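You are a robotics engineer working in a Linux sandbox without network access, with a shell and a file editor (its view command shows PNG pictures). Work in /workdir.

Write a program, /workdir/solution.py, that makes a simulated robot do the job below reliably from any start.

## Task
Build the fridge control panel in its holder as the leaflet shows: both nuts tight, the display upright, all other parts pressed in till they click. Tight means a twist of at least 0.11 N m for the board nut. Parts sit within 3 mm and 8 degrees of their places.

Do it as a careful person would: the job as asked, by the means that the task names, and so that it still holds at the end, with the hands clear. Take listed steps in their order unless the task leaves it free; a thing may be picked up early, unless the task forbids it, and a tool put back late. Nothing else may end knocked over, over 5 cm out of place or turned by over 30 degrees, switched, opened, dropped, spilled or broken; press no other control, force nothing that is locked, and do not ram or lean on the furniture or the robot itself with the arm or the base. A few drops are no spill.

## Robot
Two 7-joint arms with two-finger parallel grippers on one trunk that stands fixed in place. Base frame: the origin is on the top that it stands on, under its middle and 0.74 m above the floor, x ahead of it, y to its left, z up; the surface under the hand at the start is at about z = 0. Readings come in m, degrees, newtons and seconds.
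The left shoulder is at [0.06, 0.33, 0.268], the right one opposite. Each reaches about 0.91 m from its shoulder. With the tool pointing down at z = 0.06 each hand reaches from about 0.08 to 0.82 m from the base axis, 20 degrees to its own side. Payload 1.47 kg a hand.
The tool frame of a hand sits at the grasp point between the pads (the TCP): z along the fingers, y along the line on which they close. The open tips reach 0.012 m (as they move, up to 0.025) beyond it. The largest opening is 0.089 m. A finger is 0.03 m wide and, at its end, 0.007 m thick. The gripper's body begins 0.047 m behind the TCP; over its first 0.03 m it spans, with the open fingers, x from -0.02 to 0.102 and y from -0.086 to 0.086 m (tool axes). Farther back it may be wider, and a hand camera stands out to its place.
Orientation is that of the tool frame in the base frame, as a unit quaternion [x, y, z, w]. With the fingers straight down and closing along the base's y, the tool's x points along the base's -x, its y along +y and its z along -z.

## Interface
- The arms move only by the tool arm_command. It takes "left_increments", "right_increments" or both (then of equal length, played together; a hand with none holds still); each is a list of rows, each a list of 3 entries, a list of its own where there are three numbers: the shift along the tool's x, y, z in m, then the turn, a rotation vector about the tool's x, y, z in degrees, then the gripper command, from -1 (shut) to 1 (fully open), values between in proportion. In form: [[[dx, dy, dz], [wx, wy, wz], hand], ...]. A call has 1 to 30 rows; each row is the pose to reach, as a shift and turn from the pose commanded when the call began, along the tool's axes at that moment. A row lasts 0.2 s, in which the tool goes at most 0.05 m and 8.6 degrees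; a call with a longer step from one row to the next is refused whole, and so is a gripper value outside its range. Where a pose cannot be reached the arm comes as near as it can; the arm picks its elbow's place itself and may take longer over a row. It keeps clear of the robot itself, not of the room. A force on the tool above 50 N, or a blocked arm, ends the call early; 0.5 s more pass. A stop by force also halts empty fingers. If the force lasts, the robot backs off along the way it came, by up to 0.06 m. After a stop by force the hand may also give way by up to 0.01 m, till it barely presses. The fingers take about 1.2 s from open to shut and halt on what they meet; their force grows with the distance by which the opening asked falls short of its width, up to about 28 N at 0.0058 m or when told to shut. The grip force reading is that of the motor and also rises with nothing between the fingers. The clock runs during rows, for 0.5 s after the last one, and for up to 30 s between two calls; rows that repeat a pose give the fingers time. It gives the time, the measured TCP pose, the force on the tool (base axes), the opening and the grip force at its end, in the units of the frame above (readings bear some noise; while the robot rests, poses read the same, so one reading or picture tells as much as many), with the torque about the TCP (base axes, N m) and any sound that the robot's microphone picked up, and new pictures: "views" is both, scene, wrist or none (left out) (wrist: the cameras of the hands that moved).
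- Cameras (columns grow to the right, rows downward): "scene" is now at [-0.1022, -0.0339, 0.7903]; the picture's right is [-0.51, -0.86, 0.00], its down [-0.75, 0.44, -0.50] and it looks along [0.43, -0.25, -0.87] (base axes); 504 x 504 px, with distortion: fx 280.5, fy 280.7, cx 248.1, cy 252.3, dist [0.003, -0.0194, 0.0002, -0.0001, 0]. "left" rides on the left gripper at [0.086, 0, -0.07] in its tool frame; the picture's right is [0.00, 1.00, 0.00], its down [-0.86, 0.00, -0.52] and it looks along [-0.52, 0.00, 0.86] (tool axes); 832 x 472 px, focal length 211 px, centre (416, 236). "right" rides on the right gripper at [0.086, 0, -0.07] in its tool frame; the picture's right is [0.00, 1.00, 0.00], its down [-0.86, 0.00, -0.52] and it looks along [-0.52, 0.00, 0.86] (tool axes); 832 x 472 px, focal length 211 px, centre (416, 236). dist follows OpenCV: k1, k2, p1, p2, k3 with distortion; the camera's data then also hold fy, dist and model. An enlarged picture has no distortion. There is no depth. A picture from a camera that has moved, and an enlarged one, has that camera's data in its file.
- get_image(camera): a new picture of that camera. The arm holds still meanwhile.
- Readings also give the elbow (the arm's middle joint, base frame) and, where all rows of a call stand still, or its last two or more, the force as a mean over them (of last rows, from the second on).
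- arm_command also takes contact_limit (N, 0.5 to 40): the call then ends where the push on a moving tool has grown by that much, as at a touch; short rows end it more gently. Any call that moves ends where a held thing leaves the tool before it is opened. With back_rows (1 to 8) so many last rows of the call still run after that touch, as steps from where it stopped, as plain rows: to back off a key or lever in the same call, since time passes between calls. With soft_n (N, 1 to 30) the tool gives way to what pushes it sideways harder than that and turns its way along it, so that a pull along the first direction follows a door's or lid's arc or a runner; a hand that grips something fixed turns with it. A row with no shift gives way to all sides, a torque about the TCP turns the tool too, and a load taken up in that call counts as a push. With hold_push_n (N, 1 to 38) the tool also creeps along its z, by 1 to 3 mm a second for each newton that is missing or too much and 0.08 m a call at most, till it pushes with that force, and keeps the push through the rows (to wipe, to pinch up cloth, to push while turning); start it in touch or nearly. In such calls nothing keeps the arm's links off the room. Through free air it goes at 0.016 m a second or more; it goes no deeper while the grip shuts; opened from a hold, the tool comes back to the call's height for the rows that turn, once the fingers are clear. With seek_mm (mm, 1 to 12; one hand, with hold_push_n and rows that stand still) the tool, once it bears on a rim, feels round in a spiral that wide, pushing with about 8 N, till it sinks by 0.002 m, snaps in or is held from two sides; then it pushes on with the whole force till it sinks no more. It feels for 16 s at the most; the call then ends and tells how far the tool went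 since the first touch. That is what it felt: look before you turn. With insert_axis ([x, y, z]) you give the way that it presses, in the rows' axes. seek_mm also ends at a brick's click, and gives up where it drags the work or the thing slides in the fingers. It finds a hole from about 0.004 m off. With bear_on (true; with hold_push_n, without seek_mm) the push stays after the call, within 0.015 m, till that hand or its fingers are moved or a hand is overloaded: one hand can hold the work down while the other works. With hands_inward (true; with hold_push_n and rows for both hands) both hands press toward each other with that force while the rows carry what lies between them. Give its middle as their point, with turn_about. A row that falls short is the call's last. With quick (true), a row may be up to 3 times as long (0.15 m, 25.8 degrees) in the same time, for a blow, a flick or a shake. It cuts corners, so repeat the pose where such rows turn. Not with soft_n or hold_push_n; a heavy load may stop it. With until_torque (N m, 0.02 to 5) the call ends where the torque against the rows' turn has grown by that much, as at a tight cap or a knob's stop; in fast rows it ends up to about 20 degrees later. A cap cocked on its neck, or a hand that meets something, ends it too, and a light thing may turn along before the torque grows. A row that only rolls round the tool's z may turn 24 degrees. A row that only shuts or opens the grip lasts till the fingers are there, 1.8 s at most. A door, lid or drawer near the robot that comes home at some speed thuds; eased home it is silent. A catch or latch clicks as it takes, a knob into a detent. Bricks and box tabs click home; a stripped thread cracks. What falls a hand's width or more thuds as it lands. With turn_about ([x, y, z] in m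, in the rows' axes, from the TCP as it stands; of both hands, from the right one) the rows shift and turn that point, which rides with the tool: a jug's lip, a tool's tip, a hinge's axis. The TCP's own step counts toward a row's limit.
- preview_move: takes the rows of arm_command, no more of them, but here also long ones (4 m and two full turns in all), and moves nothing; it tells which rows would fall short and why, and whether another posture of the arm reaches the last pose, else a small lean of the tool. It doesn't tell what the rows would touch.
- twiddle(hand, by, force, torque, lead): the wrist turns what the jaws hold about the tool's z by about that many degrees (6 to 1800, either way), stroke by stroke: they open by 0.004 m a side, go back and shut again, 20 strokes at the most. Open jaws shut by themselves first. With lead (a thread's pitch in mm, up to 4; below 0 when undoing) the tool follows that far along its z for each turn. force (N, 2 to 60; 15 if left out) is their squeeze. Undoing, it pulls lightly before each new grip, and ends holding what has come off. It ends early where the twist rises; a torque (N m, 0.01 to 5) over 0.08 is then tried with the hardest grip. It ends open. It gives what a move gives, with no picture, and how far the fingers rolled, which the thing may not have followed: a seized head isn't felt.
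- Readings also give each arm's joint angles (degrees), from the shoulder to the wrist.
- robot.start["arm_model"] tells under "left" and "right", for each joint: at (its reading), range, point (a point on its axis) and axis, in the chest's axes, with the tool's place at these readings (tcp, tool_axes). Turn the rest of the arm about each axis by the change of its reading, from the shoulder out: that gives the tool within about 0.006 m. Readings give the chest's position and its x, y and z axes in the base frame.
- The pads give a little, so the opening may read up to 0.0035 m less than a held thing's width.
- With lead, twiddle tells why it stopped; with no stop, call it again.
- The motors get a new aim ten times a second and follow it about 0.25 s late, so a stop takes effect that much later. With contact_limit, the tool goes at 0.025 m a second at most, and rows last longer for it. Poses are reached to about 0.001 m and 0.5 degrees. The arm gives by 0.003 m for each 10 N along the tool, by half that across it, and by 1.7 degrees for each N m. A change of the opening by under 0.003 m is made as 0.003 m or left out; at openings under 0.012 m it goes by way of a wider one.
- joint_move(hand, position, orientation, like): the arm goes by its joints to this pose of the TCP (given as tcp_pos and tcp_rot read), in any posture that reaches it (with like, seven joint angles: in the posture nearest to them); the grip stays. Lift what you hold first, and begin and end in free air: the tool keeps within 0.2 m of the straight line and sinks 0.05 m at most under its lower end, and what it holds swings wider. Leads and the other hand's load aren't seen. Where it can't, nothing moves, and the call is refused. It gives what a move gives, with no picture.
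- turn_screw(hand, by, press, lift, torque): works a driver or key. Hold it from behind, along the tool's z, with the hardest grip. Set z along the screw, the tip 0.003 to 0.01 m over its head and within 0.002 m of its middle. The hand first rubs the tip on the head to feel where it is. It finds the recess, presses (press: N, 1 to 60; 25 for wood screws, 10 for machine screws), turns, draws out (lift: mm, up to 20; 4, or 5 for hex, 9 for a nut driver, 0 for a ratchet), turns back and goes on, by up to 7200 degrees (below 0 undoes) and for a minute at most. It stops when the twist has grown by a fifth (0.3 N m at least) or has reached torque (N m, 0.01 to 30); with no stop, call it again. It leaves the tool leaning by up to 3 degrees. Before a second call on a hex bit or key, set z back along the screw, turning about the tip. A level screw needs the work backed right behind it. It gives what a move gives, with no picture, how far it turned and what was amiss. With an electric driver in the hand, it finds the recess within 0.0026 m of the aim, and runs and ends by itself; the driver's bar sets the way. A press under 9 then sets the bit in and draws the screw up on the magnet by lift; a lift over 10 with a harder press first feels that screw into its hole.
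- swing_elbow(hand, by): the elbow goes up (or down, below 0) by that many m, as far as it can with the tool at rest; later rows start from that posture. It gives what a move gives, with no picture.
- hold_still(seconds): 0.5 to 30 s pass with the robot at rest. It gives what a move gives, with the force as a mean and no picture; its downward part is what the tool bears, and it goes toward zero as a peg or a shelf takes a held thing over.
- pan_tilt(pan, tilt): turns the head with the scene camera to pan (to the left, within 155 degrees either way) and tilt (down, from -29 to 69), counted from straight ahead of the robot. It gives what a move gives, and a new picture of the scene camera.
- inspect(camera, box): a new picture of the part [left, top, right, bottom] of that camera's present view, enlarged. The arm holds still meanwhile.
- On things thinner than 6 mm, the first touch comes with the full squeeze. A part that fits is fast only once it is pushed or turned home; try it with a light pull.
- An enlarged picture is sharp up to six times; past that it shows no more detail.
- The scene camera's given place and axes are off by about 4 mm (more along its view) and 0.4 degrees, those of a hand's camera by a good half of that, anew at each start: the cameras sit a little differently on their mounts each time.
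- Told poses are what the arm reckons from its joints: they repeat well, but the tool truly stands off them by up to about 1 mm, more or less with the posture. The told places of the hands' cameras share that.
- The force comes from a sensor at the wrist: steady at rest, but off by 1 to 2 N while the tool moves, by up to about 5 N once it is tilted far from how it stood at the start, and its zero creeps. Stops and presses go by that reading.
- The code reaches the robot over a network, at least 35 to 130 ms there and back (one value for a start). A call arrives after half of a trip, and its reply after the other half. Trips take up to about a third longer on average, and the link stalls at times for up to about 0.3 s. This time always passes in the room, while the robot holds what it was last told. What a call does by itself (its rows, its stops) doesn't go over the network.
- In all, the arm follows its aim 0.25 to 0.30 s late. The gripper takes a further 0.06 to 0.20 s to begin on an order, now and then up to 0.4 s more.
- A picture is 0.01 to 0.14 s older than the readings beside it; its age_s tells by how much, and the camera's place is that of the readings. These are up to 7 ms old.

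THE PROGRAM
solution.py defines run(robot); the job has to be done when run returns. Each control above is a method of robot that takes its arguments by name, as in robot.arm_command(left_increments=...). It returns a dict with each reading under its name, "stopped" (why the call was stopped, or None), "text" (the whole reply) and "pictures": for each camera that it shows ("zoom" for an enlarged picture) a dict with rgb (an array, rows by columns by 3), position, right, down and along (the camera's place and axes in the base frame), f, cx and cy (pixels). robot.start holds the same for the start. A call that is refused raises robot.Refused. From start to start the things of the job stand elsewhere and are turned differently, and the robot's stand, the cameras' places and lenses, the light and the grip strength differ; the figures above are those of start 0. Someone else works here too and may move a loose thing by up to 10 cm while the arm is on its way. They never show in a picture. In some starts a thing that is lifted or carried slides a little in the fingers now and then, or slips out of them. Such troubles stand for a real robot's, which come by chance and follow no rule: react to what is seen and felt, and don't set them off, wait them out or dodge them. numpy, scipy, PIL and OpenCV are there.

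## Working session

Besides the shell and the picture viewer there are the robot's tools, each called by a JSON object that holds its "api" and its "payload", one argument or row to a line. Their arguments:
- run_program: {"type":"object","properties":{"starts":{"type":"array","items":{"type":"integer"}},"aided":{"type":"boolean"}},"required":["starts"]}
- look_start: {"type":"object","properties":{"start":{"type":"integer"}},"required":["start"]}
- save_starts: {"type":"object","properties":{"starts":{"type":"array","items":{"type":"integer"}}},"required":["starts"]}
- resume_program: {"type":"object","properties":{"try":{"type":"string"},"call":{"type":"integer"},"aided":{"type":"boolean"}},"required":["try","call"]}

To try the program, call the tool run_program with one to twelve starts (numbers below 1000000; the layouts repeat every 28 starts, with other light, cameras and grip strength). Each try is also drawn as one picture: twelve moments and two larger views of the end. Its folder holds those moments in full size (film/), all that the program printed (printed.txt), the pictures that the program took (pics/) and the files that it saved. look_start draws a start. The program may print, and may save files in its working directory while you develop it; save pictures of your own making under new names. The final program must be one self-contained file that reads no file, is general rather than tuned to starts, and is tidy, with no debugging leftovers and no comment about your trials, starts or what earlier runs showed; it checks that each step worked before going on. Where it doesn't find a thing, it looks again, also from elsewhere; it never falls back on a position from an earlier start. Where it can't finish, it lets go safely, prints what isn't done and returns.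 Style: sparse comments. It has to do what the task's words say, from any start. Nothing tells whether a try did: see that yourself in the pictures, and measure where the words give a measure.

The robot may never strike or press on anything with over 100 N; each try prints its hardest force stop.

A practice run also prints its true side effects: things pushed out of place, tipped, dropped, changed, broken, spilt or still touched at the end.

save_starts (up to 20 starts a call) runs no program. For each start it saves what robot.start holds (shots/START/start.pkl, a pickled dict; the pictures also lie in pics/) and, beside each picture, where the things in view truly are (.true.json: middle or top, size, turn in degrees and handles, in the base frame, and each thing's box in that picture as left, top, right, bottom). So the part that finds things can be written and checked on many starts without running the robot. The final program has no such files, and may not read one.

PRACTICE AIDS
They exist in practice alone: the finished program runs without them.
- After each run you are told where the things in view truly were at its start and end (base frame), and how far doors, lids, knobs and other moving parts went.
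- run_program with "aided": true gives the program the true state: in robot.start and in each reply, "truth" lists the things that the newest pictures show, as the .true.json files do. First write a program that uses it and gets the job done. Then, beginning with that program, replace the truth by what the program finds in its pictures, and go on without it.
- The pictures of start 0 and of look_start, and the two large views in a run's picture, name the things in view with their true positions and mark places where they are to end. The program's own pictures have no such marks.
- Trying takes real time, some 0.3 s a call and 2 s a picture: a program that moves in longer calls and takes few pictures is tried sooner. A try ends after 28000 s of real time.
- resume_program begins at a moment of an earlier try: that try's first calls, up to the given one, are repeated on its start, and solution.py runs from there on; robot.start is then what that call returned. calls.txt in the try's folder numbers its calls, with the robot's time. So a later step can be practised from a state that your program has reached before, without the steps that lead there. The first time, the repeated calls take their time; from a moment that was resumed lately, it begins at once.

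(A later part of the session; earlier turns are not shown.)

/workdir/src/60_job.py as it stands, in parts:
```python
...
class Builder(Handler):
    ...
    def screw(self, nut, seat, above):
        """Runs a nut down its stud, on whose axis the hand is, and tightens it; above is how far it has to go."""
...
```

```bash
cd /workdir && cat src/20_kinematics.py; sed -n 1,138p src/25_space.py; cat dev/build.sh
```

```text
# ---------------------------------------------------------------- the arms' reach and their clearance

ARM_BALLS = np.array([  # link, centre from the shoulder with all joints at zero, radius
    (0, 0, 0, -.262, .063), (0, 0, 0, -.23, .06), (0, 0, 0, -.185, .056), (0, 0, 0, -.13, .052),
    (1, 0, 0, -.07, .052), (1, 0, 0, 0, .058), (1, 0, .04, 0, .055),
    (2, 0, .09, 0, .052), (2, 0, .1, .06, .042), (2, 0, .09, .12, .048), (2, 0, .04, .125, .052),
    (2, 0, 0, .135, .055), (2, 0, 0, .185, .048),
    (3, 0, 0, .235, .048), (3, 0, 0, .293, .05), (3, .0525, 0, .293, .053), (3, .0525, -.04, .293, .05),
    (4, .0525, -.068, .293, .052), (4, .02, -.072, .345, .046), (4, -.025, -.068, .4, .052),
    (4, -.025, -.035, .405, .05), (4, -.025, 0, .405, .053), (4, -.025, 0, .46, .043),
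    (5, -.025, 0, .51, .043), (5, -.025, -.02, .555, .043), (5, -.025, -.05, .595, .037), (5, -.025, -.05, .6355, .045),
    (6, -.025, 0, .6355, .045), (6, -.065, 0, .6355, .046), (6, -.101, 0, .635, .046), (6, -.101, 0, .67, .043)])
HAND_BALLS = np.array([  # in the tool frame
    (0, 0, -.17, .052), (0, 0, -.13, .042), (0, .018, -.095, .036), (0, -.018, -.095, .036),
    (0, .027, -.065, .024), (0, -.027, -.065, .024), (0, 0, -.065, .024), (-.043, 0, -.099, .027),
    (.091, 0, -.082, .021), (.06, 0, -.102, .012)])
BODY = len(HAND_BALLS) + 6
FEET = np.array([(.07, .33, .062, .066), (.07, -.33, .062, .066)])  # the room taken by the arms' feet


def tip_depth(opening):
    """How far the finger tips reach beyond the TCP."""
    return np.sqrt(0.055 ** 2 - ((opening - 0.018) / 2) ** 2) - 0.0299


def hand_balls(opening):
    """The hand's body, which makes up the first BODY balls, and its fingers."""
    knuckle = [(0, .011, -.046, .013), (0, .022, -.057, .013), (0, .03, -.068, .013)]
    finger = [(x, .0035, -z, .0035) for x in (-.0115, -.0033, .005, .0132) for z in (.0035, .009)]
    finger += [(x, .0055, -z, .0055) for x in (-.0095, .001, .0112) for z in (.016, .024, .032)]
    parts = [np.array(part) + [0, opening / 2, tip_depth(opening), 0] for part in (knuckle, finger)]
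    return np.vstack([HAND_BALLS] + [part * [1, side, 1, 1] for part in parts for side in (1, -1)])


def retreat(position, rotation):
    """The way back from tool poses for each unit of height: straight up, but along the fingers by an arm's foot."""
    near = np.linalg.norm(position[..., None, :2] - FEET[:, :2], axis=-1).min(-1, keepdims=True) < 0.13
    return EZ - near * rotation[..., 2] * [1, 1, 0]


def tool_down(yaw, lean=(0, 0)):
    """Fingers down and closing along the heading yaw + 90 degrees; the camera lies toward yaw.

    lean: by how much the wrist leans toward the base's x and y, in radians.
    """
    return turn([-lean[1], lean[0], 0]) @ turn(EZ * yaw) @ np.diag([1.0, -1, -1])


class Chain:
    """Kinematics of one arm, for many postures at once."""

    def __init__(self, start, side):
        model = start['arm_model'][side]
        chest = Pose(start['chest position'], np.array(start['chest axes']).T)
        self.points, self.axes = chest(model['point']), unit(np.array(model['axis']) @ chest.R.T)
        self.tool = chest @ Pose(model['tcp'], Rotation.from_matrix(np.array(model['tool_axes']).T).as_matrix())
        self.limits = np.radians(model['range']).T + [[0.04], [-0.04]]
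        self.limits[1, 3] += 0.03
        self.zero = np.radians(model['at'])
        R, p = (v[0] for v in self.links(np.zeros((1, 7))))
        self.shoulder = self.points[1]
        self.link = ARM_BALLS[:, 0].astype(int)
        self.centres = np.einsum('nji,nj->ni', R[self.link], self.shoulder + ARM_BALLS[:, 1:4] - p[self.link])

    def links(self, q):
        turns = turn(((q - self.zero)[..., None] * self.axes).reshape(-1, 3)).reshape(len(q), 7, 3, 3)
        R, p = np.empty((len(q), 8, 3, 3)), np.zeros((len(q), 8, 3))
        R[:, 0] = np.eye(3)
        for j, point in enumerate(self.points):
            R[:, j + 1] = R[:, j] @ turns[:, j]
            p[:, j + 1] = p[:, j] + R[:, j] @ point - R[:, j + 1] @ point
        return R, p

    def tcp(self, q):
        R, p = self.links(q)
        return R[:, 7] @ self.tool.p + p[:, 7], R[:, 7] @ self.tool.R

    def balls(self, q):
        R, p = self.links(q)
        centres = np.einsum('knij,nj->kni', R[:, self.link], self.centres) + p[:, self.link]
        return np.concatenate([centres, np.broadcast_to(ARM_BALLS[:, 4:], (len(q), len(self.link), 1))], 2)

    def reach(self, q, position, rotation, rounds=4):
        """Postures near q for the tool poses, what they miss by, and the way in which the elbow is free."""
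        for count in range(rounds + 1):
            R, p = self.links(q)
            tcp = R[:, 7] @ self.tool.p + p[:, 7]
            miss = np.c_[position - tcp, 0.3 * turn_vector(rotation @ (R[:, 7] @ self.tool.R).transpose(0, 2, 1))]
            axes = np.einsum('knij,nj->kni', R[:, :7], self.axes)
            points = np.einsum('knij,nj->kni', R[:, :7], self.points) + p[:, :7]
            rates = np.concatenate([np.cross(axes, tcp[:, None] - points), 0.3 * axes], 2)
            if count == rounds:
                return q, np.linalg.norm(miss, axis=1), np.linalg.svd(rates)[0][:, :, 6]
            damped = rates.transpose(0, 2, 1) @ rates + 2e-5 * np.eye(6)
            step = (rates @ np.linalg.solve(damped, miss[..., None]))[..., 0]
            q = np.clip(q + step * 0.5 / np.maximum(np.abs(step).max(1, keepdims=True), 0.5), *self.limits)


@dataclass
class Block:
    """A box to keep clear of."""
    pose: Pose
    half: np.ndarray

    @staticmethod
    def between(low, high, frame=Pose()):
        return Block(frame @ Pose(np.add(low, high) / 2), np.subtract(high, low) / 2)

    def balls(self, radius):
        counts = np.ceil(self.half / radius).astype(int)
        axes = [np.linspace(-1, 1, n + (n > 1)) * max(h - radius, 0) for h, n in zip(self.half, counts)]
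        centres = self.pose(list(itertools.product(*axes)))
        return np.c_[centres, np.full(len(centres), radius)]

    def screen(self):
        length, width, height = self.half / MM
        return Shape().solid(rectangle(0, 0, 2 * length, 2 * width), -height, height), self.pose


STAND = [  # the camera's pole, its foot and the plate that juts out from it
    Block.between((-0.15, -0.04, 0), (0.01, 0.04, 0.9)), Block.between((-0.05, -0.045, 0), (0.043, 0.045, 0.085)),
    Block.between((0, -0.027, 0.085), (0.075, 0.027, 0.11))]


def block_gaps(balls, blocks):
    """For each ball, its gap to the nearest block."""
    flat = balls.reshape(-1, 4)
    low, high = flat[:, :3].min(0), flat[:, :3].max(0)
    gaps = np.full(len(flat), 0.2)
    for block in blocks:
        extent = np.abs(block.pose.R) @ block.half + 0.12
        if (block.pose.p + extent > low).all() and (block.pose.p - extent < high).all():
            beyond = np.abs((flat[:, :3] - block.pose.p) @ block.pose.R) - block.half
            outside = np.maximum(beyond, 0)
            distance = np.sqrt(np.einsum('ij,ij->i', outside, outside))
            inside = distance == 0
            distance[inside] = beyond[inside].max(1)
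            gaps = np.minimum(gaps, distance - flat[:, 3])
    return gaps.reshape(balls.shape[:-1])


def ball_gaps(a, b):
    products = a[..., :3] @ np.swapaxes(b[..., :3], -1, -2)
    squares = (a[..., :3] ** 2).sum(-1)[..., None] + (b[..., :3] ** 2).sum(-1)[..., None, :] - 2 * products
    return (np.sqrt(np.maximum(squares, 0)) - a[..., 3:] - b[..., None, :, 3]).min((-1, -2))


class Space:
    """The free space of one arm with a given hand opening and load."""
    WEIGHTS = np.array([1, 1, 0.8, 0.8, 0.5, 0.5, 0.2])

    def __init__(self, chain, room, things, other, opening, load=None, air=0.0):
        self.chain, self.room, self.things, self.other, self.air = chain, room, things, other, air
        self.hand = hand_balls(opening) if load is None else np.vstack([hand_balls(opening), load])
        self.barred = []  # postures on ways that the robot has refused, and how far to keep from them
        self.margin = np.where(np.arange(len(self.hand)) < BODY, 0.006, 0.0025)

    def hand_at(self, position, rotation):
        centres = np.einsum('kij,nj->kni', rotation, self.hand[:, :3]) + position[:, None]
        return np.concatenate([centres, np.broadcast_to(self.hand[:, 3:], (*centres.shape[:2], 1))], 2)

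    def hand_clearance(self, position, rotation):
        hand = self.hand_at(position, rotation)
        return (block_gaps(hand, self.room + self.things) - self.margin).min(1) - self.air

    def arm_clearance(self, q):
        arm, hand, link = self.chain.balls(q), self.hand_at(*self.chain.tcp(q)), self.chain.link
        body = hand[:, :BODY]
        return np.min([block_gaps(arm[:, link >= 2], self.room).min(1) - 0.014 - 0.008 * np.minimum(q[:, 2] ** 2, 3),
                       ball_gaps(np.concatenate([arm, body], 1), self.other) - 0.022,
                       ball_gaps(hand, self.other) - 0.004 - self.air,
                       ball_gaps(hand, arm[:, link <= 3]) - 0.004 - self.air,
                       ball_gaps(body, arm[:, link <= 3]) - 0.022,
                       ball_gaps(hand, FEET) - 0.004,
                       ball_gaps(body, FEET) - 0.02,
                       ball_gaps(arm[:, link >= 5], arm[:, link <= 2]) - 0.022,
                       ball_gaps(arm[:, link == 4], arm[:, link <= 1]) - 0.008,
                       ball_gaps(body, arm[:, link == 4]) - 0.008], 0)

    def clearance(self, q):
        gaps = [0.1 * (self.distance(q, posture) - radius) for posture, radius in self.barred]
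        return np.min([self.arm_clearance(q), self.hand_clearance(*self.chain.tcp(q)), *gaps], 0)

    def strain(self, q):
        """How awkward postures are: near things, near joint limits, or with the elbow far out."""
        slack = np.minimum(q - self.chain.limits[0], self.chain.limits[1] - q)
        return ((np.maximum(0.03 - self.arm_clearance(q), 0) / 0.02) ** 2
                + (np.maximum(0.3 - slack, 0) ** 2).sum(1) * 6 + 0.1 * np.sin(q[:, 4]) ** 2 + 0.08 * q[:, 2] ** 2)

    def eased(self, q, position, rotation, steps=(0.12,)):
        """Postures for the tool poses near q, with the elbow swung to where it has more room."""
        q, miss, free = self.chain.reach(q, position, rotation)
        for step in steps:
            tries = np.clip(q + np.array([0, step, -step])[:, None, None] * free, *self.chain.limits).reshape(-1, 7)
            tries, miss, free = self.chain.reach(tries, np.tile(position, (3, 1)), np.tile(rotation, (3, 1, 1)), 2)
            best = (self.strain(tries) + 2000 * miss).reshape(3, -1).argmin(0) * len(q) + np.arange(len(q))
            q, miss, free = tries[best], miss[best], free[best]
        return q, miss < 0.3 * MM

    def postures(self, poses, near):
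        """Sound postures for the tool poses, and the index of the pose that each one reaches."""
        chain, none = self.chain, (np.zeros((0, 7)), np.zeros(0, int))
        position, rotation = np.array([pose.p for pose in poses]), np.array([pose.R for pose in poses])
        index = np.flatnonzero(self.hand_clearance(position, rotation) > 0) if poses else []
        if not len(index):
            return none
        seeds = [(out, lean, -out, 2.3, roll, pitch, 0)
                 for out, lean in ((0, 0), (-1, 0.4), (1, 0.4), (-1, -0.5), (1, -0.5))
                 for roll, pitch in ((0, 0.7), (2.6, -0.5), (-2.6, -0.5))]
        q, index = np.tile(np.vstack([seeds, near]), (len(index), 1)), np.repeat(index, len(seeds) + 1)
        position, rotation = position[index], rotation[index]
        offset = position - chain.shoulder
        q[:, 0] += np.arctan2(offset[:, 1], offset[:, 0]) * chain.axes[0, 2]
        q[len(seeds)::len(seeds) + 1] = near
        for rounds in (0, 3, 3):
            q = chain.reach(q, position, rotation, rounds)[0]
            left = chain.tcp(q)[1].transpose(0, 2, 1) @ rotation
            roll = np.arctan2(left[:, 1, 0] - left[:, 0, 1], left[:, 0, 0] + left[:, 1, 1])
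            q[:, 6] = np.clip(wrap(q[:, 6] + roll * np.sign(chain.axes[6] @ chain.tool.R[:, 2])), *chain.limits[:, 6])
        q, miss, _ = chain.reach(q, position, rotation, 6)
        near_enough = miss < 0.01
        if not near_enough.any():
            return none
        q, reached = self.eased(q[near_enough], position[near_enough], rotation[near_enough], (0.3, 0.3, 0.15))
        sound = reached & (self.clearance(q) > 0)
        return q[sound], index[near_enough][sound]

    def can_roll(self, q, angle):
        """Whether the wrist can roll both ways by an angle."""
        free = np.abs(q[:, 6]) + angle < self.chain.limits[1, 6]
        for share in (-1, -0.6, 0.6, 1):
            free &= self.clearance(q + np.eye(7)[6] * angle * share) > 0
        return free

#!/bin/bash
# build.sh [extra dev files...] : solution.py = src + extras
cd /workdir; cat src/*.py "$@" > solution.py; python -m py_compile solution.py
```

```bash
cd /workdir && bash dev/build.sh && awk 'length>120' solution.py | wc -l && grep -nE "truth|open\(|pickle|print\(" solution.py && md5sum solution.py && cp solution.py keep/solution_v041.py
```

```text
0
2262:                print(f'Trying again: {trouble}.')
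2289:        print('The panel is built.')
2292:        print(f'Stopped, because {reason}. Not fitted: {left}.')
7f66b3c89e81bf038a5c427b5f393721  solution.py
```

{"api": "run_program", "payload": {
  "starts": [308,309,310,311,312,313,314,315,316,317,318,319]
}}

```text
start 308: the program ran to its end; ended at 1257 s after 794 calls; force stops 0; side effects: none; picture: runs/041_start308/film.png
truly, at the start (base frame, m): circuit board middle [0.225, -0.229, 0.025], turned -88.0 degrees; board nut middle [0.251, 0.008, 0.006], turned 31.0 degrees; fuse middle [0.403, -0.107, 0.015], turned -92.0 degrees; relay middle [0.498, -0.054, 0.009], turned 173.0 degrees; buzzer middle [0.2, -0.499, 0.009], turned 5.0 degrees; number display middle [0.105, -0.206, 0.009], turned -161.0 degrees; panel cover middle [0.48, -0.265, 0.017], turned -90.0 degrees; orange key cap middle [0.4, -0.173, 0.008], turned 173.0 degrees; blue key cap middle [0.118, -0.267, 0.008], turned 13.0 degrees; green key cap middle [0.414, -0.303, 0.008], turned -34.0 degrees; fuse rest middle [0.404, -0.107, 0.007], turned -92.0 degrees; dishcloth middle [0.391, 0.124, 0.016], its own corners [[0.37, 0.106, 0.001], [0.388, 0.019, 0.009], [0.335, 0.132, 0.035], [0.481, 0.217, 0.001]], 32% lying open; leaflet middle [0.637, -0.286, 0.133], turned -94.0 degrees; panel back plate middle [0.315, -0.265, 0.026], turned -90.0 degrees; board rest middle [0.225, -0.229, 0.006], turned -88.0 degrees; scouring block middle [0.265, 0.246, 0.039], turned 0.0 degrees
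truly, at the end (base frame, m): circuit board middle [0.314, -0.265, 0.039], turned -90.0 degrees; fuse middle [0.314, -0.166, 0.038], turned -90.0 degrees; relay middle [0.314, -0.203, 0.038], turned 180.0 degrees; number display middle [0.314, -0.277, 0.038], turned -90.0 degrees; panel cover middle [0.315, -0.265, 0.035], turned -90.0 degrees; orange key cap middle [0.314, -0.317, 0.054], turned 129.0 degrees; blue key cap middle [0.314, -0.343, 0.054], turned -92.0 degrees; green key cap middle [0.314, -0.369, 0.054], turned -48.0 degrees; mist bottle middle [0.265, 0.317, 0.056], turned -90.0 degrees; scouring block middle [0.265, 0.246, 0.039], turned 0.0 degrees; drip cup middle [0.265, 0.388, 0.022], turned -90.0 degrees; teal cleaning caddy middle [0.425, 0.377, 0.023], turned -90.0 degrees; handle divider middle [0.41, 0.555, 0.069], turned -90.0 degrees; scrubbing brush middle [0.265, 0.53, 0.039], turned -90.0 degrees
Trying again: the nut is not in the fingers.
Trying again: the right hand does not get to its place.
The panel is built.

start 309: the program ran to its end; ended at 1264 s after 774 calls; force stops 0; side effects: none; picture: runs/041_start309/film.png
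truly, at the start (base frame, m): circuit board middle [0.106, -0.027, 0.013], turned 87.0 degrees; board nut middle [0.242, 0.005, 0.006], turned 70.0 degrees; board nut middle [0.293, -0.432, 0.006], turned -172.0 degrees; fuse middle [0.387, 0.01, 0.015], turned -90.0 degrees; relay middle [0.524, 0.033, 0.009], turned 113.0 degrees; buzzer middle [0.369, -0.16, 0.009], turned 164.0 degrees; number display middle [0.469, -0.419, 0.009], turned 106.0 degrees; panel cover middle [0.472, -0.181, 0.017], turned -92.0 degrees; orange key cap middle [0.256, -0.345, 0.008], turned -3.0 degrees; blue key cap middle [0.342, -0.396, 0.008], turned 110.0 degrees; green key cap middle [0.401, -0.406, 0.008], turned 31.0 degrees; fuse rest middle [0.388, 0.01, 0.007], turned -90.0 degrees; panel back plate middle [0.315, -0.165, 0.026], turned -90.0 degrees; leaflet middle [0.634, -0.223, 0.133], turned -92.0 degrees; dishcloth middle [0.391, 0.224, 0.016], its own corners [[0.37, 0.206, 0.001], [0.388, 0.119, 0.009], [0.335, 0.232, 0.035], [0.481, 0.317, 0.001]], 32% lying open; board rest middle [0.174, -0.215, 0.006], turned -85.0 degrees
truly, at the end (base frame, m): circuit board middle [0.316, -0.165, 0.039], turned -90.0 degrees; board nut middle [0.314, -0.026, 0.034], turned -50.0 degrees; fuse middle [0.316, -0.067, 0.038], turned -90.0 degrees; relay middle [0.316, -0.103, 0.038], turned 90.0 degrees; buzzer middle [0.316, -0.133, 0.038], turned 148.0 degrees; number display middle [0.316, -0.177, 0.038], turned -90.0 degrees; panel cover middle [0.314, -0.164, 0.035], turned -90.0 degrees; orange key cap middle [0.316, -0.217, 0.054], turned 103.0 degrees; blue key cap middle [0.316, -0.243, 0.054], turned 139.0 degrees; green key cap middle [0.316, -0.269, 0.054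], turned 79.0 degrees; scouring block middle [0.265, 0.346, 0.039], turned 0.0 degrees; mist bottle middle [0.265, 0.417, 0.056], turned -90.0 degrees; dishcloth middle [0.391, 0.224, 0.016], its own corners [[0.37, 0.206, 0.001], [0.388, 0.119, 0.009], [0.335, 0.232, 0.035], [0.481, 0.317, 0.001]], 32% lying open; drip cup middle [0.265, 0.488, 0.022], turned -90.0 degrees; teal cleaning caddy middle [0.425, 0.477, 0.023], turned -90.0 degrees
Trying again: the board is not where it was seen.
Trying again: the nut is not in the fingers.
The panel is built.

start 310: the program ran to its end; ended at 1100 s after 686 calls; force stops 0; side effects: none; picture: runs/041_start310/film.png
truly, at the start (base frame, m): circuit board middle [0.225, -0.253, 0.025], turned 92.0 degrees; board nut middle [0.369, 0.01, 0.006], turned 131.0 degrees; board nut middle [0.252, -0.092, 0.006], turned 125.0 degrees; fuse middle [0.409, -0.081, 0.015], turned -97.0 degrees; relay middle [0.155, 0.063, 0.009], turned -92.0 degrees; buzzer middle [0.387, -0.413, 0.009], turned 80.0 degrees; number display middle [0.178, -0.008, 0.009], turned 71.0 degrees; panel cover middle [0.476, -0.212, 0.017], turned -88.0 degrees; orange key cap middle [0.393, -0.222, 0.008], turned 107.0 degrees; blue key cap middle [0.411, -0.494, 0.008], turned 9.0 degrees; fuse rest middle [0.409, -0.081, 0.007], turned -97.0 degrees; dishcloth middle [0.391, 0.174, 0.016], its own corners [[0.37, 0.156, 0.001], [0.388, 0.069, 0.009], [0.335, 0.182, 0.035], [0.481, 0.267, 0.001]], 32% lying open; leaflet middle [0.645, -0.255, 0.133], turned -84.0 degrees; panel back plate middle [0.315, -0.215, 0.026], turned -90.0 degrees; board rest middle [0.213, -0.23, 0.006], turned -91.0 degrees; scouring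 block middle [0.265, 0.296, 0.039], turned 0.0 degrees
truly, at the end (base frame, m): circuit board middle [0.315, -0.215, 0.039], turned -90.0 degrees; board nut middle [0.316, -0.352, 0.034], turned 68.0 degrees; fuse middle [0.315, -0.117, 0.038], turned -90.0 degrees; buzzer middle [0.315, -0.183, 0.038], turned 131.0 degrees; number display middle [0.315, -0.227, 0.038], turned -90.0 degrees; panel cover middle [0.316, -0.214, 0.035], turned -90.0 degrees; orange key cap middle [0.315, -0.267, 0.054], turned 107.0 degrees; blue key cap middle [0.315, -0.293, 0.054], turned 55.0 degrees; green key cap middle [0.315, -0.319, 0.054], turned -99.0 degrees; mist bottle middle [0.265, 0.367, 0.056], turned -90.0 degrees; scouring block middle [0.265, 0.296, 0.039], turned 0.0 degrees; drip cup middle [0.265, 0.438, 0.022], turned -90.0 degrees; teal cleaning caddy middle [0.425, 0.427, 0.023], turned -90.0 degrees; dishcloth middle [0.391, 0.174, 0.016], its own corners [[0.37, 0.156, 0.001], [0.388, 0.069, 0.009], [0.335, 0.182, 0.035], [0.481, 0.267, 0.001]], 32% lying open
Trying again: the buzzer is not where it was seen.
The panel is built.

start 311: the program ran to its end; ended at 1356 s after 874 calls; force stops 0; side effects: none; picture: runs/041_start311/film.png
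truly, at the start (base frame, m): circuit board middle [0.22, -0.165, 0.025], turned -90.0 degrees; board nut middle [0.169, -0.318, 0.006], turned 63.0 degrees; board nut middle [0.272, -0.478, 0.006], turned 170.0 degrees; fuse middle [0.426, -0.024, 0.015], turned -92.0 degrees; relay middle [0.217, 0.05, 0.009], turned -63.0 degrees; buzzer middle [0.303, 0.063, 0.009], turned -151.0 degrees; number display middle [0.154, -0.162, 0.009], turned -7.0 degrees; panel cover middle [0.448, -0.239, 0.017], turned -92.0 degrees; orange key cap middle [0.158, -0.274, 0.008], turned 90.0 degrees; blue key cap middle [0.569, -0.403, 0.008], turned -104.0 degrees; fuse rest middle [0.426, -0.024, 0.007], turned -92.0 degrees; panel back plate middle [0.315, -0.165, 0.026], turned -90.0 degrees; leaflet middle [0.653, -0.157, 0.133], turned -90.0 degrees; board rest middle [0.22, -0.165, 0.006], turned -90.0 degrees; dishcloth middle [0.391, 0.224, 0.016], its own corners [[0.37, 0.205, 0.001], [0.388, 0.119, 0.009], [0.335, 0.232, 0.035], [0.481, 0.317, 0.001]], 32% lying open
truly, at the end (base frame, m): circuit board middle [0.316, -0.164, 0.039], turned -90.0 degrees; board nut middle [0.316, -0.027, 0.034], turned 163.0 degrees; fuse middle [0.316, -0.065, 0.038], turned -90.0 degrees; relay middle [0.316, -0.102, 0.038], turned -90.0 degrees; buzzer middle [0.316, -0.132, 0.038], turned -91.0 degrees; number display middle [0.315, -0.176, 0.038], turned -90.0 degrees; panel cover middle [0.316, -0.165, 0.035], turned -90.0 degrees; orange key cap middle [0.315, -0.216, 0.054], turned 90.0 degrees; blue key cap middle [0.315, -0.242, 0.054], turned -45.0 degrees; green key cap middle [0.315, -0.268, 0.054], turned -120.0 degrees; scouring block middle [0.265, 0.346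, 0.039], turned 0.0 degrees; mist bottle middle [0.265, 0.417, 0.056], turned -90.0 degrees; dishcloth middle [0.391, 0.224, 0.016], its own corners [[0.37, 0.205, 0.001], [0.388, 0.119, 0.009], [0.335, 0.232, 0.035], [0.481, 0.317, 0.001]], 32% lying open; drip cup middle [0.265, 0.488, 0.022], turned -90.0 degrees; teal cleaning caddy middle [0.425, 0.477, 0.023], turned -90.0 degrees
Trying again: the buzzer is out of reach.
Trying again: the buzzer is out of reach.
Trying again: the buzzer is out of reach.
Trying again: the buzzer is out of reach.
The panel is built.

start 312: the program ran to its end; ended at 1250 s after 773 calls; force stops 0; side effects: none; picture: runs/041_start312/film.png
truly, at the start (base frame, m): circuit board middle [0.211, -0.189, 0.025], turned 91.0 degrees; board nut middle [0.412, 0.1, 0.006], turned 15.0 degrees; board nut middle [0.407, -0.312, 0.006], turned -53.0 degrees; fuse middle [0.292, 0.07, 0.015], turned -120.0 degrees; relay middle [0.412, -0.175, 0.009], turned 162.0 degrees; number display middle [0.467, -0.381, 0.009], turned -25.0 degrees; panel cover middle [0.489, -0.169, 0.017], turned -90.0 degrees; orange key cap middle [0.146, -0.255, 0.008], turned 166.0 degrees; blue key cap middle [0.247, -0.411, 0.008], turned -97.0 degrees; green key cap middle [0.274, -0.367, 0.008], turned 64.0 degrees; leaflet middle [0.637, -0.144, 0.133], turned -91.0 degrees; fuse rest middle [0.292, 0.07, 0.007], turned -120.0 degrees; panel back plate middle [0.315, -0.165, 0.026], turned -90.0 degrees; dishcloth middle [0.391, 0.224, 0.016], its own corners [[0.37, 0.205, 0.001], [0.388, 0.119, 0.009], [0.335, 0.232, 0.035], [0.481, 0.317, 0.001]], 32% lying open; board rest middle [0.221, -0.202, 0.006], turned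 -87.0 degrees
truly, at the end (base frame, m): circuit board middle [0.316, -0.165, 0.039], turned -90.0 degrees; board nut middle [0.316, -0.302, 0.034], turned -6.0 degrees; board nut middle [0.316, -0.026, 0.034], turned -13.0 degrees; fuse middle [0.316, -0.067, 0.038], turned -90.0 degrees; relay middle [0.316, -0.103, 0.038], turned -90.0 degrees; number display middle [0.316, -0.177, 0.038], turned -90.0 degrees; panel cover middle [0.316, -0.164, 0.035], turned -90.0 degrees; orange key cap middle [0.316, -0.217, 0.054], turned -29.0 degrees; blue key cap middle [0.316, -0.243, 0.054], turned -38.0 degrees; green key cap middle [0.316, -0.269, 0.054], turned 79.0 degrees; scouring block middle [0.265, 0.346, 0.039], turned 0.0 degrees; mist bottle middle [0.265, 0.417, 0.056], turned -90.0 degrees; dishcloth middle [0.391, 0.224, 0.016], its own corners [[0.37, 0.205, 0.001], [0.388, 0.119, 0.009], [0.335, 0.232, 0.035], [0.481, 0.317, 0.001]], 32% lying open; drip cup middle [0.265, 0.488, 0.022], turned -90.0 degrees; teal cleaning caddy middle [0.425, 0.477, 0.023], turned -90.0 degrees
The panel is built.

start 313: the program ran to its end; ended at 1224 s after 768 calls; force stops 0; side effects: none; picture: runs/041_start313/film.png
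truly, at the start (base frame, m): circuit board middle [0.207, -0.074, 0.021], turned -76.0 degrees; board nut middle [0.318, 0.028, 0.006], turned 154.0 degrees; board nut middle [0.421, -0.434, 0.006], turned 134.0 degrees; fuse middle [0.392, -0.107, 0.015], turned -90.0 degrees; buzzer middle [0.411, -0.277, 0.009], turned -154.0 degrees; number display middle [0.338, -0.539, 0.009], turned 143.0 degrees; panel cover middle [0.478, -0.235, 0.017], turned -94.0 degrees; orange key cap middle [0.194, -0.462, 0.008], turned 171.0 degrees; blue key cap middle [0.38, -0.45, 0.008], turned -54.0 degrees; green key cap middle [0.234, -0.421, 0.008], turned 70.0 degrees; fuse rest middle [0.393, -0.107, 0.007], turned -90.0 degrees; leaflet middle [0.649, -0.14, 0.133], turned -90.0 degrees; dishcloth middle [0.391, 0.124, 0.016], its own corners [[0.37, 0.106, 0.001], [0.388, 0.019, 0.009], [0.335, 0.132, 0.035], [0.481, 0.217, 0.001]], 32% lying open; panel back plate middle [0.315, -0.265, 0.026], turned -90.0 degrees; board rest middle [0.205, -0.256, 0.006], turned -103.0 degrees; scouring block middle [0.265, 0.246, 0.039], turned 0.0 degrees
truly, at the end (base frame, m): circuit board middle [0.317, -0.265, 0.039], turned -90.0 degrees; board nut middle [0.316, -0.126, 0.034], turned 122.0 degrees; board nut middle [0.316, -0.402, 0.034], turned 122.0 degrees; fuse middle [0.317, -0.167, 0.038], turned -90.0 degrees; buzzer middle [0.317, -0.233, 0.038], turned 176.0 degrees; number display middle [0.317, -0.277, 0.038], turned -90.0 degrees; panel cover middle [0.316, -0.264, 0.035], turned -90.0 degrees; orange key cap middle [0.317, -0.317, 0.054], turned -174.0 degrees; blue key cap middle [0.317, -0.343, 0.054], turned -85.0 degrees; green key cap middle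 [0.317, -0.369, 0.054], turned 70.0 degrees; mist bottle middle [0.265, 0.317, 0.056], turned -90.0 degrees; scouring block middle [0.265, 0.246, 0.039], turned 0.0 degrees; drip cup middle [0.265, 0.388, 0.022], turned -90.0 degrees; teal cleaning caddy middle [0.425, 0.377, 0.023], turned -90.0 degrees; handle divider middle [0.41, 0.555, 0.069], turned -90.0 degrees; scrubbing brush middle [0.265, 0.53, 0.039], turned -90.0 degrees
Trying again: the right arm was stopped on its way.
Trying again: the display has moved.
The panel is built.

start 314: the program ran to its end; ended at 1203 s after 736 calls; force stops 0; side effects: none; picture: runs/041_start314/film.png
truly, at the start (base frame, m): circuit board middle [0.206, -0.202, 0.025], turned -93.0 degrees; board nut middle [0.343, 0.073, 0.006], turned -178.0 degrees; board nut middle [0.397, -0.254, 0.006], turned 67.0 degrees; fuse middle [0.399, -0.004, 0.015], turned -97.0 degrees; relay middle [0.301, 0.118, 0.009], turned -88.0 degrees; buzzer middle [0.413, -0.438, 0.009], turned -105.0 degrees; number display middle [0.217, 0.0, 0.009], turned -179.0 degrees; panel cover middle [0.48, -0.165, 0.017], turned -90.0 degrees; orange key cap middle [0.279, -0.449, 0.008], turned -87.0 degrees; blue key cap middle [0.127, -0.041, 0.008], turned -81.0 degrees; green key cap middle [0.382, -0.121, 0.008], turned 115.0 degrees; panel back plate middle [0.315, -0.165, 0.026], turned -90.0 degrees; fuse rest middle [0.399, -0.004, 0.007], turned -97.0 degrees; board rest middle [0.206, -0.202, 0.006], turned -93.0 degrees; leaflet middle [0.646, -0.198, 0.133], turned -85.0 degrees; dishcloth middle [0.391, 0.224, 0.016], its own corners [[0.37, 0.206, 0.001], [0.388, 0.119, 0.009], [0.335, 0.232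, 0.035], [0.481, 0.317, 0.001]], 32% lying open
truly, at the end (base frame, m): circuit board middle [0.315, -0.164, 0.039], turned -90.0 degrees; board nut middle [0.316, -0.026, 0.034], turned 163.0 degrees; board nut middle [0.316, -0.302, 0.034], turned -11.0 degrees; fuse middle [0.315, -0.066, 0.038], turned -90.0 degrees; relay middle [0.315, -0.102, 0.038], turned -90.0 degrees; buzzer middle [0.315, -0.132, 0.038], turned -59.0 degrees; number display middle [0.315, -0.176, 0.038], turned -90.0 degrees; panel cover middle [0.316, -0.164, 0.035], turned -90.0 degrees; orange key cap middle [0.315, -0.216, 0.054], turned -30.0 degrees; blue key cap middle [0.315, -0.242, 0.054], turned -112.0 degrees; green key cap middle [0.315, -0.268, 0.054], turned 40.0 degrees; scouring block middle [0.265, 0.346, 0.039], turned 0.0 degrees; mist bottle middle [0.265, 0.417, 0.056], turned -90.0 degrees; dishcloth middle [0.391, 0.224, 0.016], its own corners [[0.37, 0.206, 0.001], [0.388, 0.119, 0.009], [0.335, 0.232, 0.035], [0.481, 0.317, 0.001]], 32% lying open; drip cup middle [0.265, 0.488, 0.022], turned -90.0 degrees; teal cleaning caddy middle [0.425, 0.477, 0.023], turned -90.0 degrees
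Trying again: the orange cap is not where it was seen.
The panel is built.

start 315: the program ran to its end; ended at 1139 s after 740 calls; force stops 0; side effects: none; picture: runs/041_start315/film.png
truly, at the start (base frame, m): circuit board middle [0.159, -0.28, 0.025], turned 86.0 degrees; board nut middle [0.101, -0.182, 0.006], turned -75.0 degrees; board nut middle [0.332, -0.246, 0.006], turned -144.0 degrees; fuse middle [0.387, -0.054, 0.015], turned -87.0 degrees; relay middle [0.439, -0.066, 0.009], turned -47.0 degrees; buzzer middle [0.247, 0.054, 0.009], turned -78.0 degrees; number display middle [0.208, -0.478, 0.009], turned 154.0 degrees; panel cover middle [0.391, -0.26, 0.017], turned -90.0 degrees; orange key cap middle [0.304, -0.44, 0.008], turned 144.0 degrees; blue key cap middle [0.409, -0.466, 0.008], turned -63.0 degrees; green key cap middle [0.273, -0.488, 0.008], turned 43.0 degrees; fuse rest middle [0.388, -0.054, 0.007], turned -87.0 degrees; leaflet middle [0.579, -0.252, 0.133], turned -92.0 degrees; panel back plate middle [0.265, -0.215, 0.026], turned -90.0 degrees; dishcloth middle [0.341, 0.174, 0.016], its own corners [[0.32, 0.156, 0.001], [0.338, 0.069, 0.009], [0.285, 0.182, 0.035], [0.431, 0.267, 0.001]], 32% lying open; board rest middle [0.175, -0.189, 0.006], turned -87.0 degrees
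truly, at the end (base frame, m): circuit board middle [0.265, -0.215, 0.039], turned -90.0 degrees; board nut middle [0.266, -0.076, 0.034], turned -57.0 degrees; fuse middle [0.266, -0.117, 0.038], turned -90.0 degrees; relay middle [0.265, -0.153, 0.038], turned -90.0 degrees; buzzer middle [0.265, -0.183, 0.038], turned -123.0 degrees; number display middle [0.265, -0.227, 0.038], turned -90.0 degrees; panel cover middle [0.266, -0.214, 0.035], turned -90.0 degrees; orange key cap middle [0.265, -0.267, 0.054], turned -156.0 degrees; blue key cap middle [0.265, -0.293, 0.054], turned -123.0 degrees; green key cap middle [0.265, -0.319, 0.054], turned 89.0 degrees; mist bottle middle [0.215, 0.367, 0.056], turned -90.0 degrees; scouring block middle [0.215, 0.296, 0.039], turned 0.0 degrees; teal cleaning caddy middle [0.375, 0.427, 0.023], turned -90.0 degrees; leaflet middle [0.594, 0.402, 0.133], turned -90.0 degrees; drip cup middle [0.215, 0.438, 0.022], turned -90.0 degrees; dishcloth middle [0.341, 0.174, 0.016], its own corners [[0.32, 0.156, 0.001], [0.338, 0.069, 0.009], [0.285, 0.182, 0.035], [0.431, 0.267, 0.001]], 32% lying open
The panel is built.

start 316: the program ran to its end; ended at 1221 s after 755 calls; force stops 0; side effects: none; picture: runs/041_start316/film.png
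truly, at the start (base frame, m): circuit board middle [0.222, -0.26, 0.025], turned -90.0 degrees; board nut middle [0.058, -0.13, 0.006], turned 177.0 degrees; board nut middle [0.396, -0.378, 0.006], turned 5.0 degrees; fuse middle [0.374, -0.051, 0.015], turned -61.0 degrees; relay middle [0.151, -0.087, 0.009], turned 11.0 degrees; buzzer middle [0.205, -0.069, 0.009], turned 5.0 degrees; number display middle [0.196, -0.525, 0.009], turned 91.0 degrees; panel cover middle [0.453, -0.332, 0.017], turned -91.0 degrees; blue key cap middle [0.371, -0.303, 0.008], turned 172.0 degrees; green key cap middle [0.206, -0.462, 0.008], turned 82.0 degrees; fuse rest middle [0.375, -0.051, 0.007], turned -61.0 degrees; dishcloth middle [0.391, 0.124, 0.016], its own corners [[0.37, 0.106, 0.001], [0.388, 0.019, 0.009], [0.335, 0.132, 0.035], [0.481, 0.217, 0.001]], 32% lying open; leaflet middle [0.64, -0.233, 0.133], turned -94.0 degrees; panel back plate middle [0.315, -0.265, 0.026], turned -90.0 degrees; board rest middle [0.222, -0.26, 0.006], turned -90.0 degrees; scouring block middle [0.265, 0.246, 0.039], turned 0.0 degrees
truly, at the end (base frame, m): circuit board middle [0.317, -0.265, 0.039], turned -90.0 degrees; board nut middle [0.316, -0.403, 0.034], turned -91.0 degrees; fuse middle [0.317, -0.168, 0.038], turned -90.0 degrees; number display middle [0.317, -0.277, 0.038], turned -90.0 degrees; panel cover middle [0.316, -0.265, 0.035], turned -90.0 degrees; orange key cap middle [0.317, -0.317, 0.054], turned -94.0 degrees; blue key cap middle [0.317, -0.343, 0.054], turned 142.0 degrees; green key cap middle [0.317, -0.369, 0.054], turned 97.0 degrees; mist bottle middle [0.265, 0.317, 0.056], turned -90.0 degrees; scouring block middle [0.265, 0.246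, 0.039], turned 0.0 degrees; drip cup middle [0.265, 0.388, 0.022], turned -90.0 degrees; teal cleaning caddy middle [0.425, 0.377, 0.023], turned -90.0 degrees; handle divider middle [0.41, 0.555, 0.069], turned -90.0 degrees; scrubbing brush middle [0.265, 0.53, 0.039], turned -90.0 degrees
The panel is built.

start 317: the program ran to its end; ended at 1097 s after 708 calls; force stops 0; side effects: none; picture: runs/041_start317/film.png
truly, at the start (base frame, m): circuit board middle [0.173, -0.644, 0.013], turned -15.0 degrees; board nut middle [0.208, -0.21, 0.006], turned -152.0 degrees; board nut middle [0.159, -0.493, 0.006], turned -127.0 degrees; fuse middle [0.393, -0.202, 0.015], turned -72.0 degrees; relay middle [0.443, -0.131, 0.009], turned -63.0 degrees; buzzer middle [0.23, -0.119, 0.009], turned 97.0 degrees; number display middle [0.158, -0.26, 0.009], turned 79.0 degrees; panel cover middle [0.48, -0.365, 0.017], turned -90.0 degrees; orange key cap middle [0.413, -0.279, 0.008], turned 8.0 degrees; blue key cap middle [0.488, -0.589, 0.008], turned 153.0 degrees; green key cap middle [0.418, -0.564, 0.008], turned -154.0 degrees; dishcloth middle [0.391, 0.024, 0.016], its own corners [[0.37, 0.005, 0.001], [0.388, -0.081, 0.009], [0.335, 0.032, 0.035], [0.481, 0.117, 0.001]], 32% lying open; fuse rest middle [0.393, -0.202, 0.007], turned -72.0 degrees; scouring block middle [0.265, 0.146, 0.039], turned 0.0 degrees; mist bottle middle [0.265, 0.217, 0.056], turned -90.0 degrees; board rest middle [0.22, -0.365, 0.006], turned -90.0 degrees
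truly, at the end (base frame, m): circuit board middle [0.316, -0.367, 0.039], turned -90.0 degrees; board nut middle [0.316, -0.228, 0.034], turned -170.0 degrees; fuse middle [0.316, -0.269, 0.039], turned -90.0 degrees; relay middle [0.316, -0.305, 0.038], turned -90.0 degrees; buzzer middle [0.316, -0.335, 0.038], turned 37.0 degrees; number display middle [0.316, -0.379, 0.038], turned -90.0 degrees; panel cover middle [0.316, -0.366, 0.035], turned -90.0 degrees; orange key cap middle [0.316, -0.419, 0.054], turned -21.0 degrees; blue key cap middle [0.316, -0.445, 0.054], turned 138.0 degrees; green key cap middle [0.316, -0.471, 0.054], turned -154.0 degrees; handle divider middle [0.41, 0.455, 0.069], turned -90.0 degrees; mist bottle middle [0.265, 0.217, 0.056], turned -90.0 degrees; scrubbing brush middle [0.265, 0.43, 0.039], turned -90.0 degrees; drip cup middle [0.265, 0.288, 0.022], turned -90.0 degrees; teal cleaning caddy middle [0.425, 0.277, 0.023], turned -90.0 degrees; scouring block middle [0.265, 0.146, 0.039], turned 0.0 degrees
Trying again: the board is not where it was seen.
The panel is built.

start 318: the program ran to its end; ended at 1239 s after 794 calls; force stops 0; side effects: none; picture: runs/041_start318/film.png
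truly, at the start (base frame, m): circuit board middle [0.221, -0.183, 0.025], turned -91.0 degrees; board nut middle [0.219, 0.035, 0.006], turned -59.0 degrees; board nut middle [0.394, -0.176, 0.006], turned -177.0 degrees; fuse middle [0.384, 0.042, 0.015], turned -87.0 degrees; relay middle [0.478, -0.43, 0.009], turned -24.0 degrees; buzzer middle [0.303, -0.432, 0.009], turned -26.0 degrees; number display middle [0.081, -0.156, 0.009], turned -44.0 degrees; panel cover middle [0.471, -0.162, 0.017], turned -87.0 degrees; orange key cap middle [0.386, -0.366, 0.008], turned 155.0 degrees; green key cap middle [0.388, -0.229, 0.008], turned -20.0 degrees; fuse rest middle [0.385, 0.042, 0.007], turned -87.0 degrees; panel back plate middle [0.315, -0.165, 0.026], turned -90.0 degrees; leaflet middle [0.638, -0.23, 0.133], turned -87.0 degrees; dishcloth middle [0.391, 0.224, 0.016], its own corners [[0.37, 0.205, 0.001], [0.388, 0.119, 0.009], [0.335, 0.232, 0.035], [0.481, 0.317, 0.001]], 32% lying open; board rest middle [0.221, -0.183, 0.006], turned -91.0 degrees
truly, at the end (base frame, m): circuit board middle [0.315, -0.165, 0.039], turned -90.0 degrees; board nut middle [0.315, -0.302, 0.034], turned 156.0 degrees; fuse middle [0.316, -0.067, 0.038], turned -90.0 degrees; relay middle [0.316, -0.103, 0.038], turned 0.0 degrees; buzzer middle [0.316, -0.133, 0.038], turned 18.0 degrees; number display middle [0.315, -0.177, 0.038], turned -90.0 degrees; panel cover middle [0.315, -0.164, 0.035], turned -90.0 degrees; orange key cap middle [0.315, -0.217, 0.054], turned 170.0 degrees; blue key cap middle [0.315, -0.243, 0.054], turned -30.0 degrees; green key cap middle [0.315, -0.269, 0.054], turned 10.0 degrees; scouring block middle [0.265, 0.346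, 0.039], turned 0.0 degrees; mist bottle middle [0.265, 0.417, 0.056], turned -90.0 degrees; dishcloth middle [0.391, 0.224, 0.016], its own corners [[0.37, 0.205, 0.001], [0.388, 0.119, 0.009], [0.335, 0.232, 0.035], [0.481, 0.317, 0.001]], 32% lying open; drip cup middle [0.265, 0.488, 0.022], turned -90.0 degrees; teal cleaning caddy middle [0.425, 0.477, 0.023], turned -90.0 degrees
Trying again: the display is not where it was seen.
The panel is built.

start 319: the program ran to its end; ended at 1193 s after 741 calls; force stops 0; side effects: none; picture: runs/041_start319/film.png
truly, at the start (base frame, m): circuit board middle [0.216, -0.139, 0.025], turned 79.0 degrees; board nut middle [0.414, -0.089, 0.006], turned -146.0 degrees; board nut middle [0.234, -0.354, 0.006], turned -8.0 degrees; fuse middle [0.409, 0.044, 0.015], turned -85.0 degrees; relay middle [0.071, -0.123, 0.009], turned -96.0 degrees; buzzer middle [0.502, 0.036, 0.009], turned 11.0 degrees; number display middle [0.402, -0.195, 0.009], turned 109.0 degrees; panel cover middle [0.48, -0.165, 0.017], turned -90.0 degrees; orange key cap middle [0.376, -0.348, 0.008], turned -179.0 degrees; blue key cap middle [0.173, -0.334, 0.008], turned -164.0 degrees; green key cap middle [0.415, -0.14, 0.008], turned -25.0 degrees; fuse rest middle [0.41, 0.044, 0.007], turned -85.0 degrees; panel back plate middle [0.315, -0.165, 0.026], turned -90.0 degrees; leaflet middle [0.63, -0.172, 0.133], turned -90.0 degrees; board rest middle [0.222, -0.119, 0.006], turned -89.0 degrees; dishcloth middle [0.391, 0.224, 0.016], its own corners [[0.37, 0.205, 0.001], [0.388, 0.119, 0.009], [0.335, 0.232, 0.035], [0.481, 0.317, 0.001]], 32% lying open
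truly, at the end (base frame, m): circuit board middle [0.315, -0.165, 0.039], turned -90.0 degrees; board nut middle [0.316, -0.302, 0.034], turned 166.0 degrees; board nut middle [0.315, -0.026, 0.034], turned 126.0 degrees; fuse middle [0.315, -0.067, 0.038], turned -90.0 degrees; buzzer middle [0.315, -0.133, 0.038], turned -19.0 degrees; number display middle [0.315, -0.177, 0.038], turned -89.0 degrees; panel cover middle [0.315, -0.164, 0.035], turned -90.0 degrees; orange key cap middle [0.315, -0.217, 0.054], turned -89.0 degrees; blue key cap middle [0.315, -0.243, 0.054], turned -74.0 degrees; green key cap middle [0.316, -0.269, 0.054], turned -25.0 degrees; scouring block middle [0.265, 0.346, 0.039], turned 0.0 degrees; mist bottle middle [0.265, 0.417, 0.056], turned -90.0 degrees; dishcloth middle [0.391, 0.224, 0.016], its own corners [[0.37, 0.205, 0.001], [0.388, 0.119, 0.009], [0.335, 0.232, 0.035], [0.481, 0.317, 0.001]], 32% lying open; drip cup middle [0.265, 0.488, 0.022], turned -90.0 degrees; teal cleaning caddy middle [0.425, 0.477, 0.023], turned -90.0 degrees
The panel is built.
```

```bash
cd /workdir
ls runs/041_start311/film | tr '\n' ' '; ls runs/041_start311/pics | wc -l; cat dev/show.py
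```

```text
00_0s.png 01_36s.png 02_97s.png 03_142s.png 04_224s.png 05_312s.png 06_481s.png 07_665s.png 08_819s.png 09_960s.png 10_1182s.png 11_1356s.png 204
# show.py cols scale run:idx ...  (pictures by call index; run like 019_start6)
from common import *
if os.path.exists('/tmp/s.png'): os.remove('/tmp/s.png')
ims=[]; L={}
for a in sys.argv[3:]:
    d,ii=a.split(':')
    if d not in L: L[d]=loadlog('runs/'+d,False)
    for i in ii.split(','):
        if i[0]=='f': im=np.asarray(Image.open(sorted(glob.glob(f'runs/{d}/film/*'))[int(i[1:])]).convert('RGB'))
        else:
            k=int(i)
            while not any('file' in p for p in L[d][k][2].get('pictures',{}).values()): k-=1
            im=bright(np.asarray(Image.open([p for p in L[d][k][2]['pictures'].values() if 'file' in p][-1]['file']).convert('RGB')))
        im=im.copy(); cv2.putText(im,f'{d[4:]}:{i}',(5,22),0,.7,(255,255,0),2); ims.append(im)
tile(ims,int(sys.argv[1]),'/tmp/s.png',float(sys.argv[2]))
```

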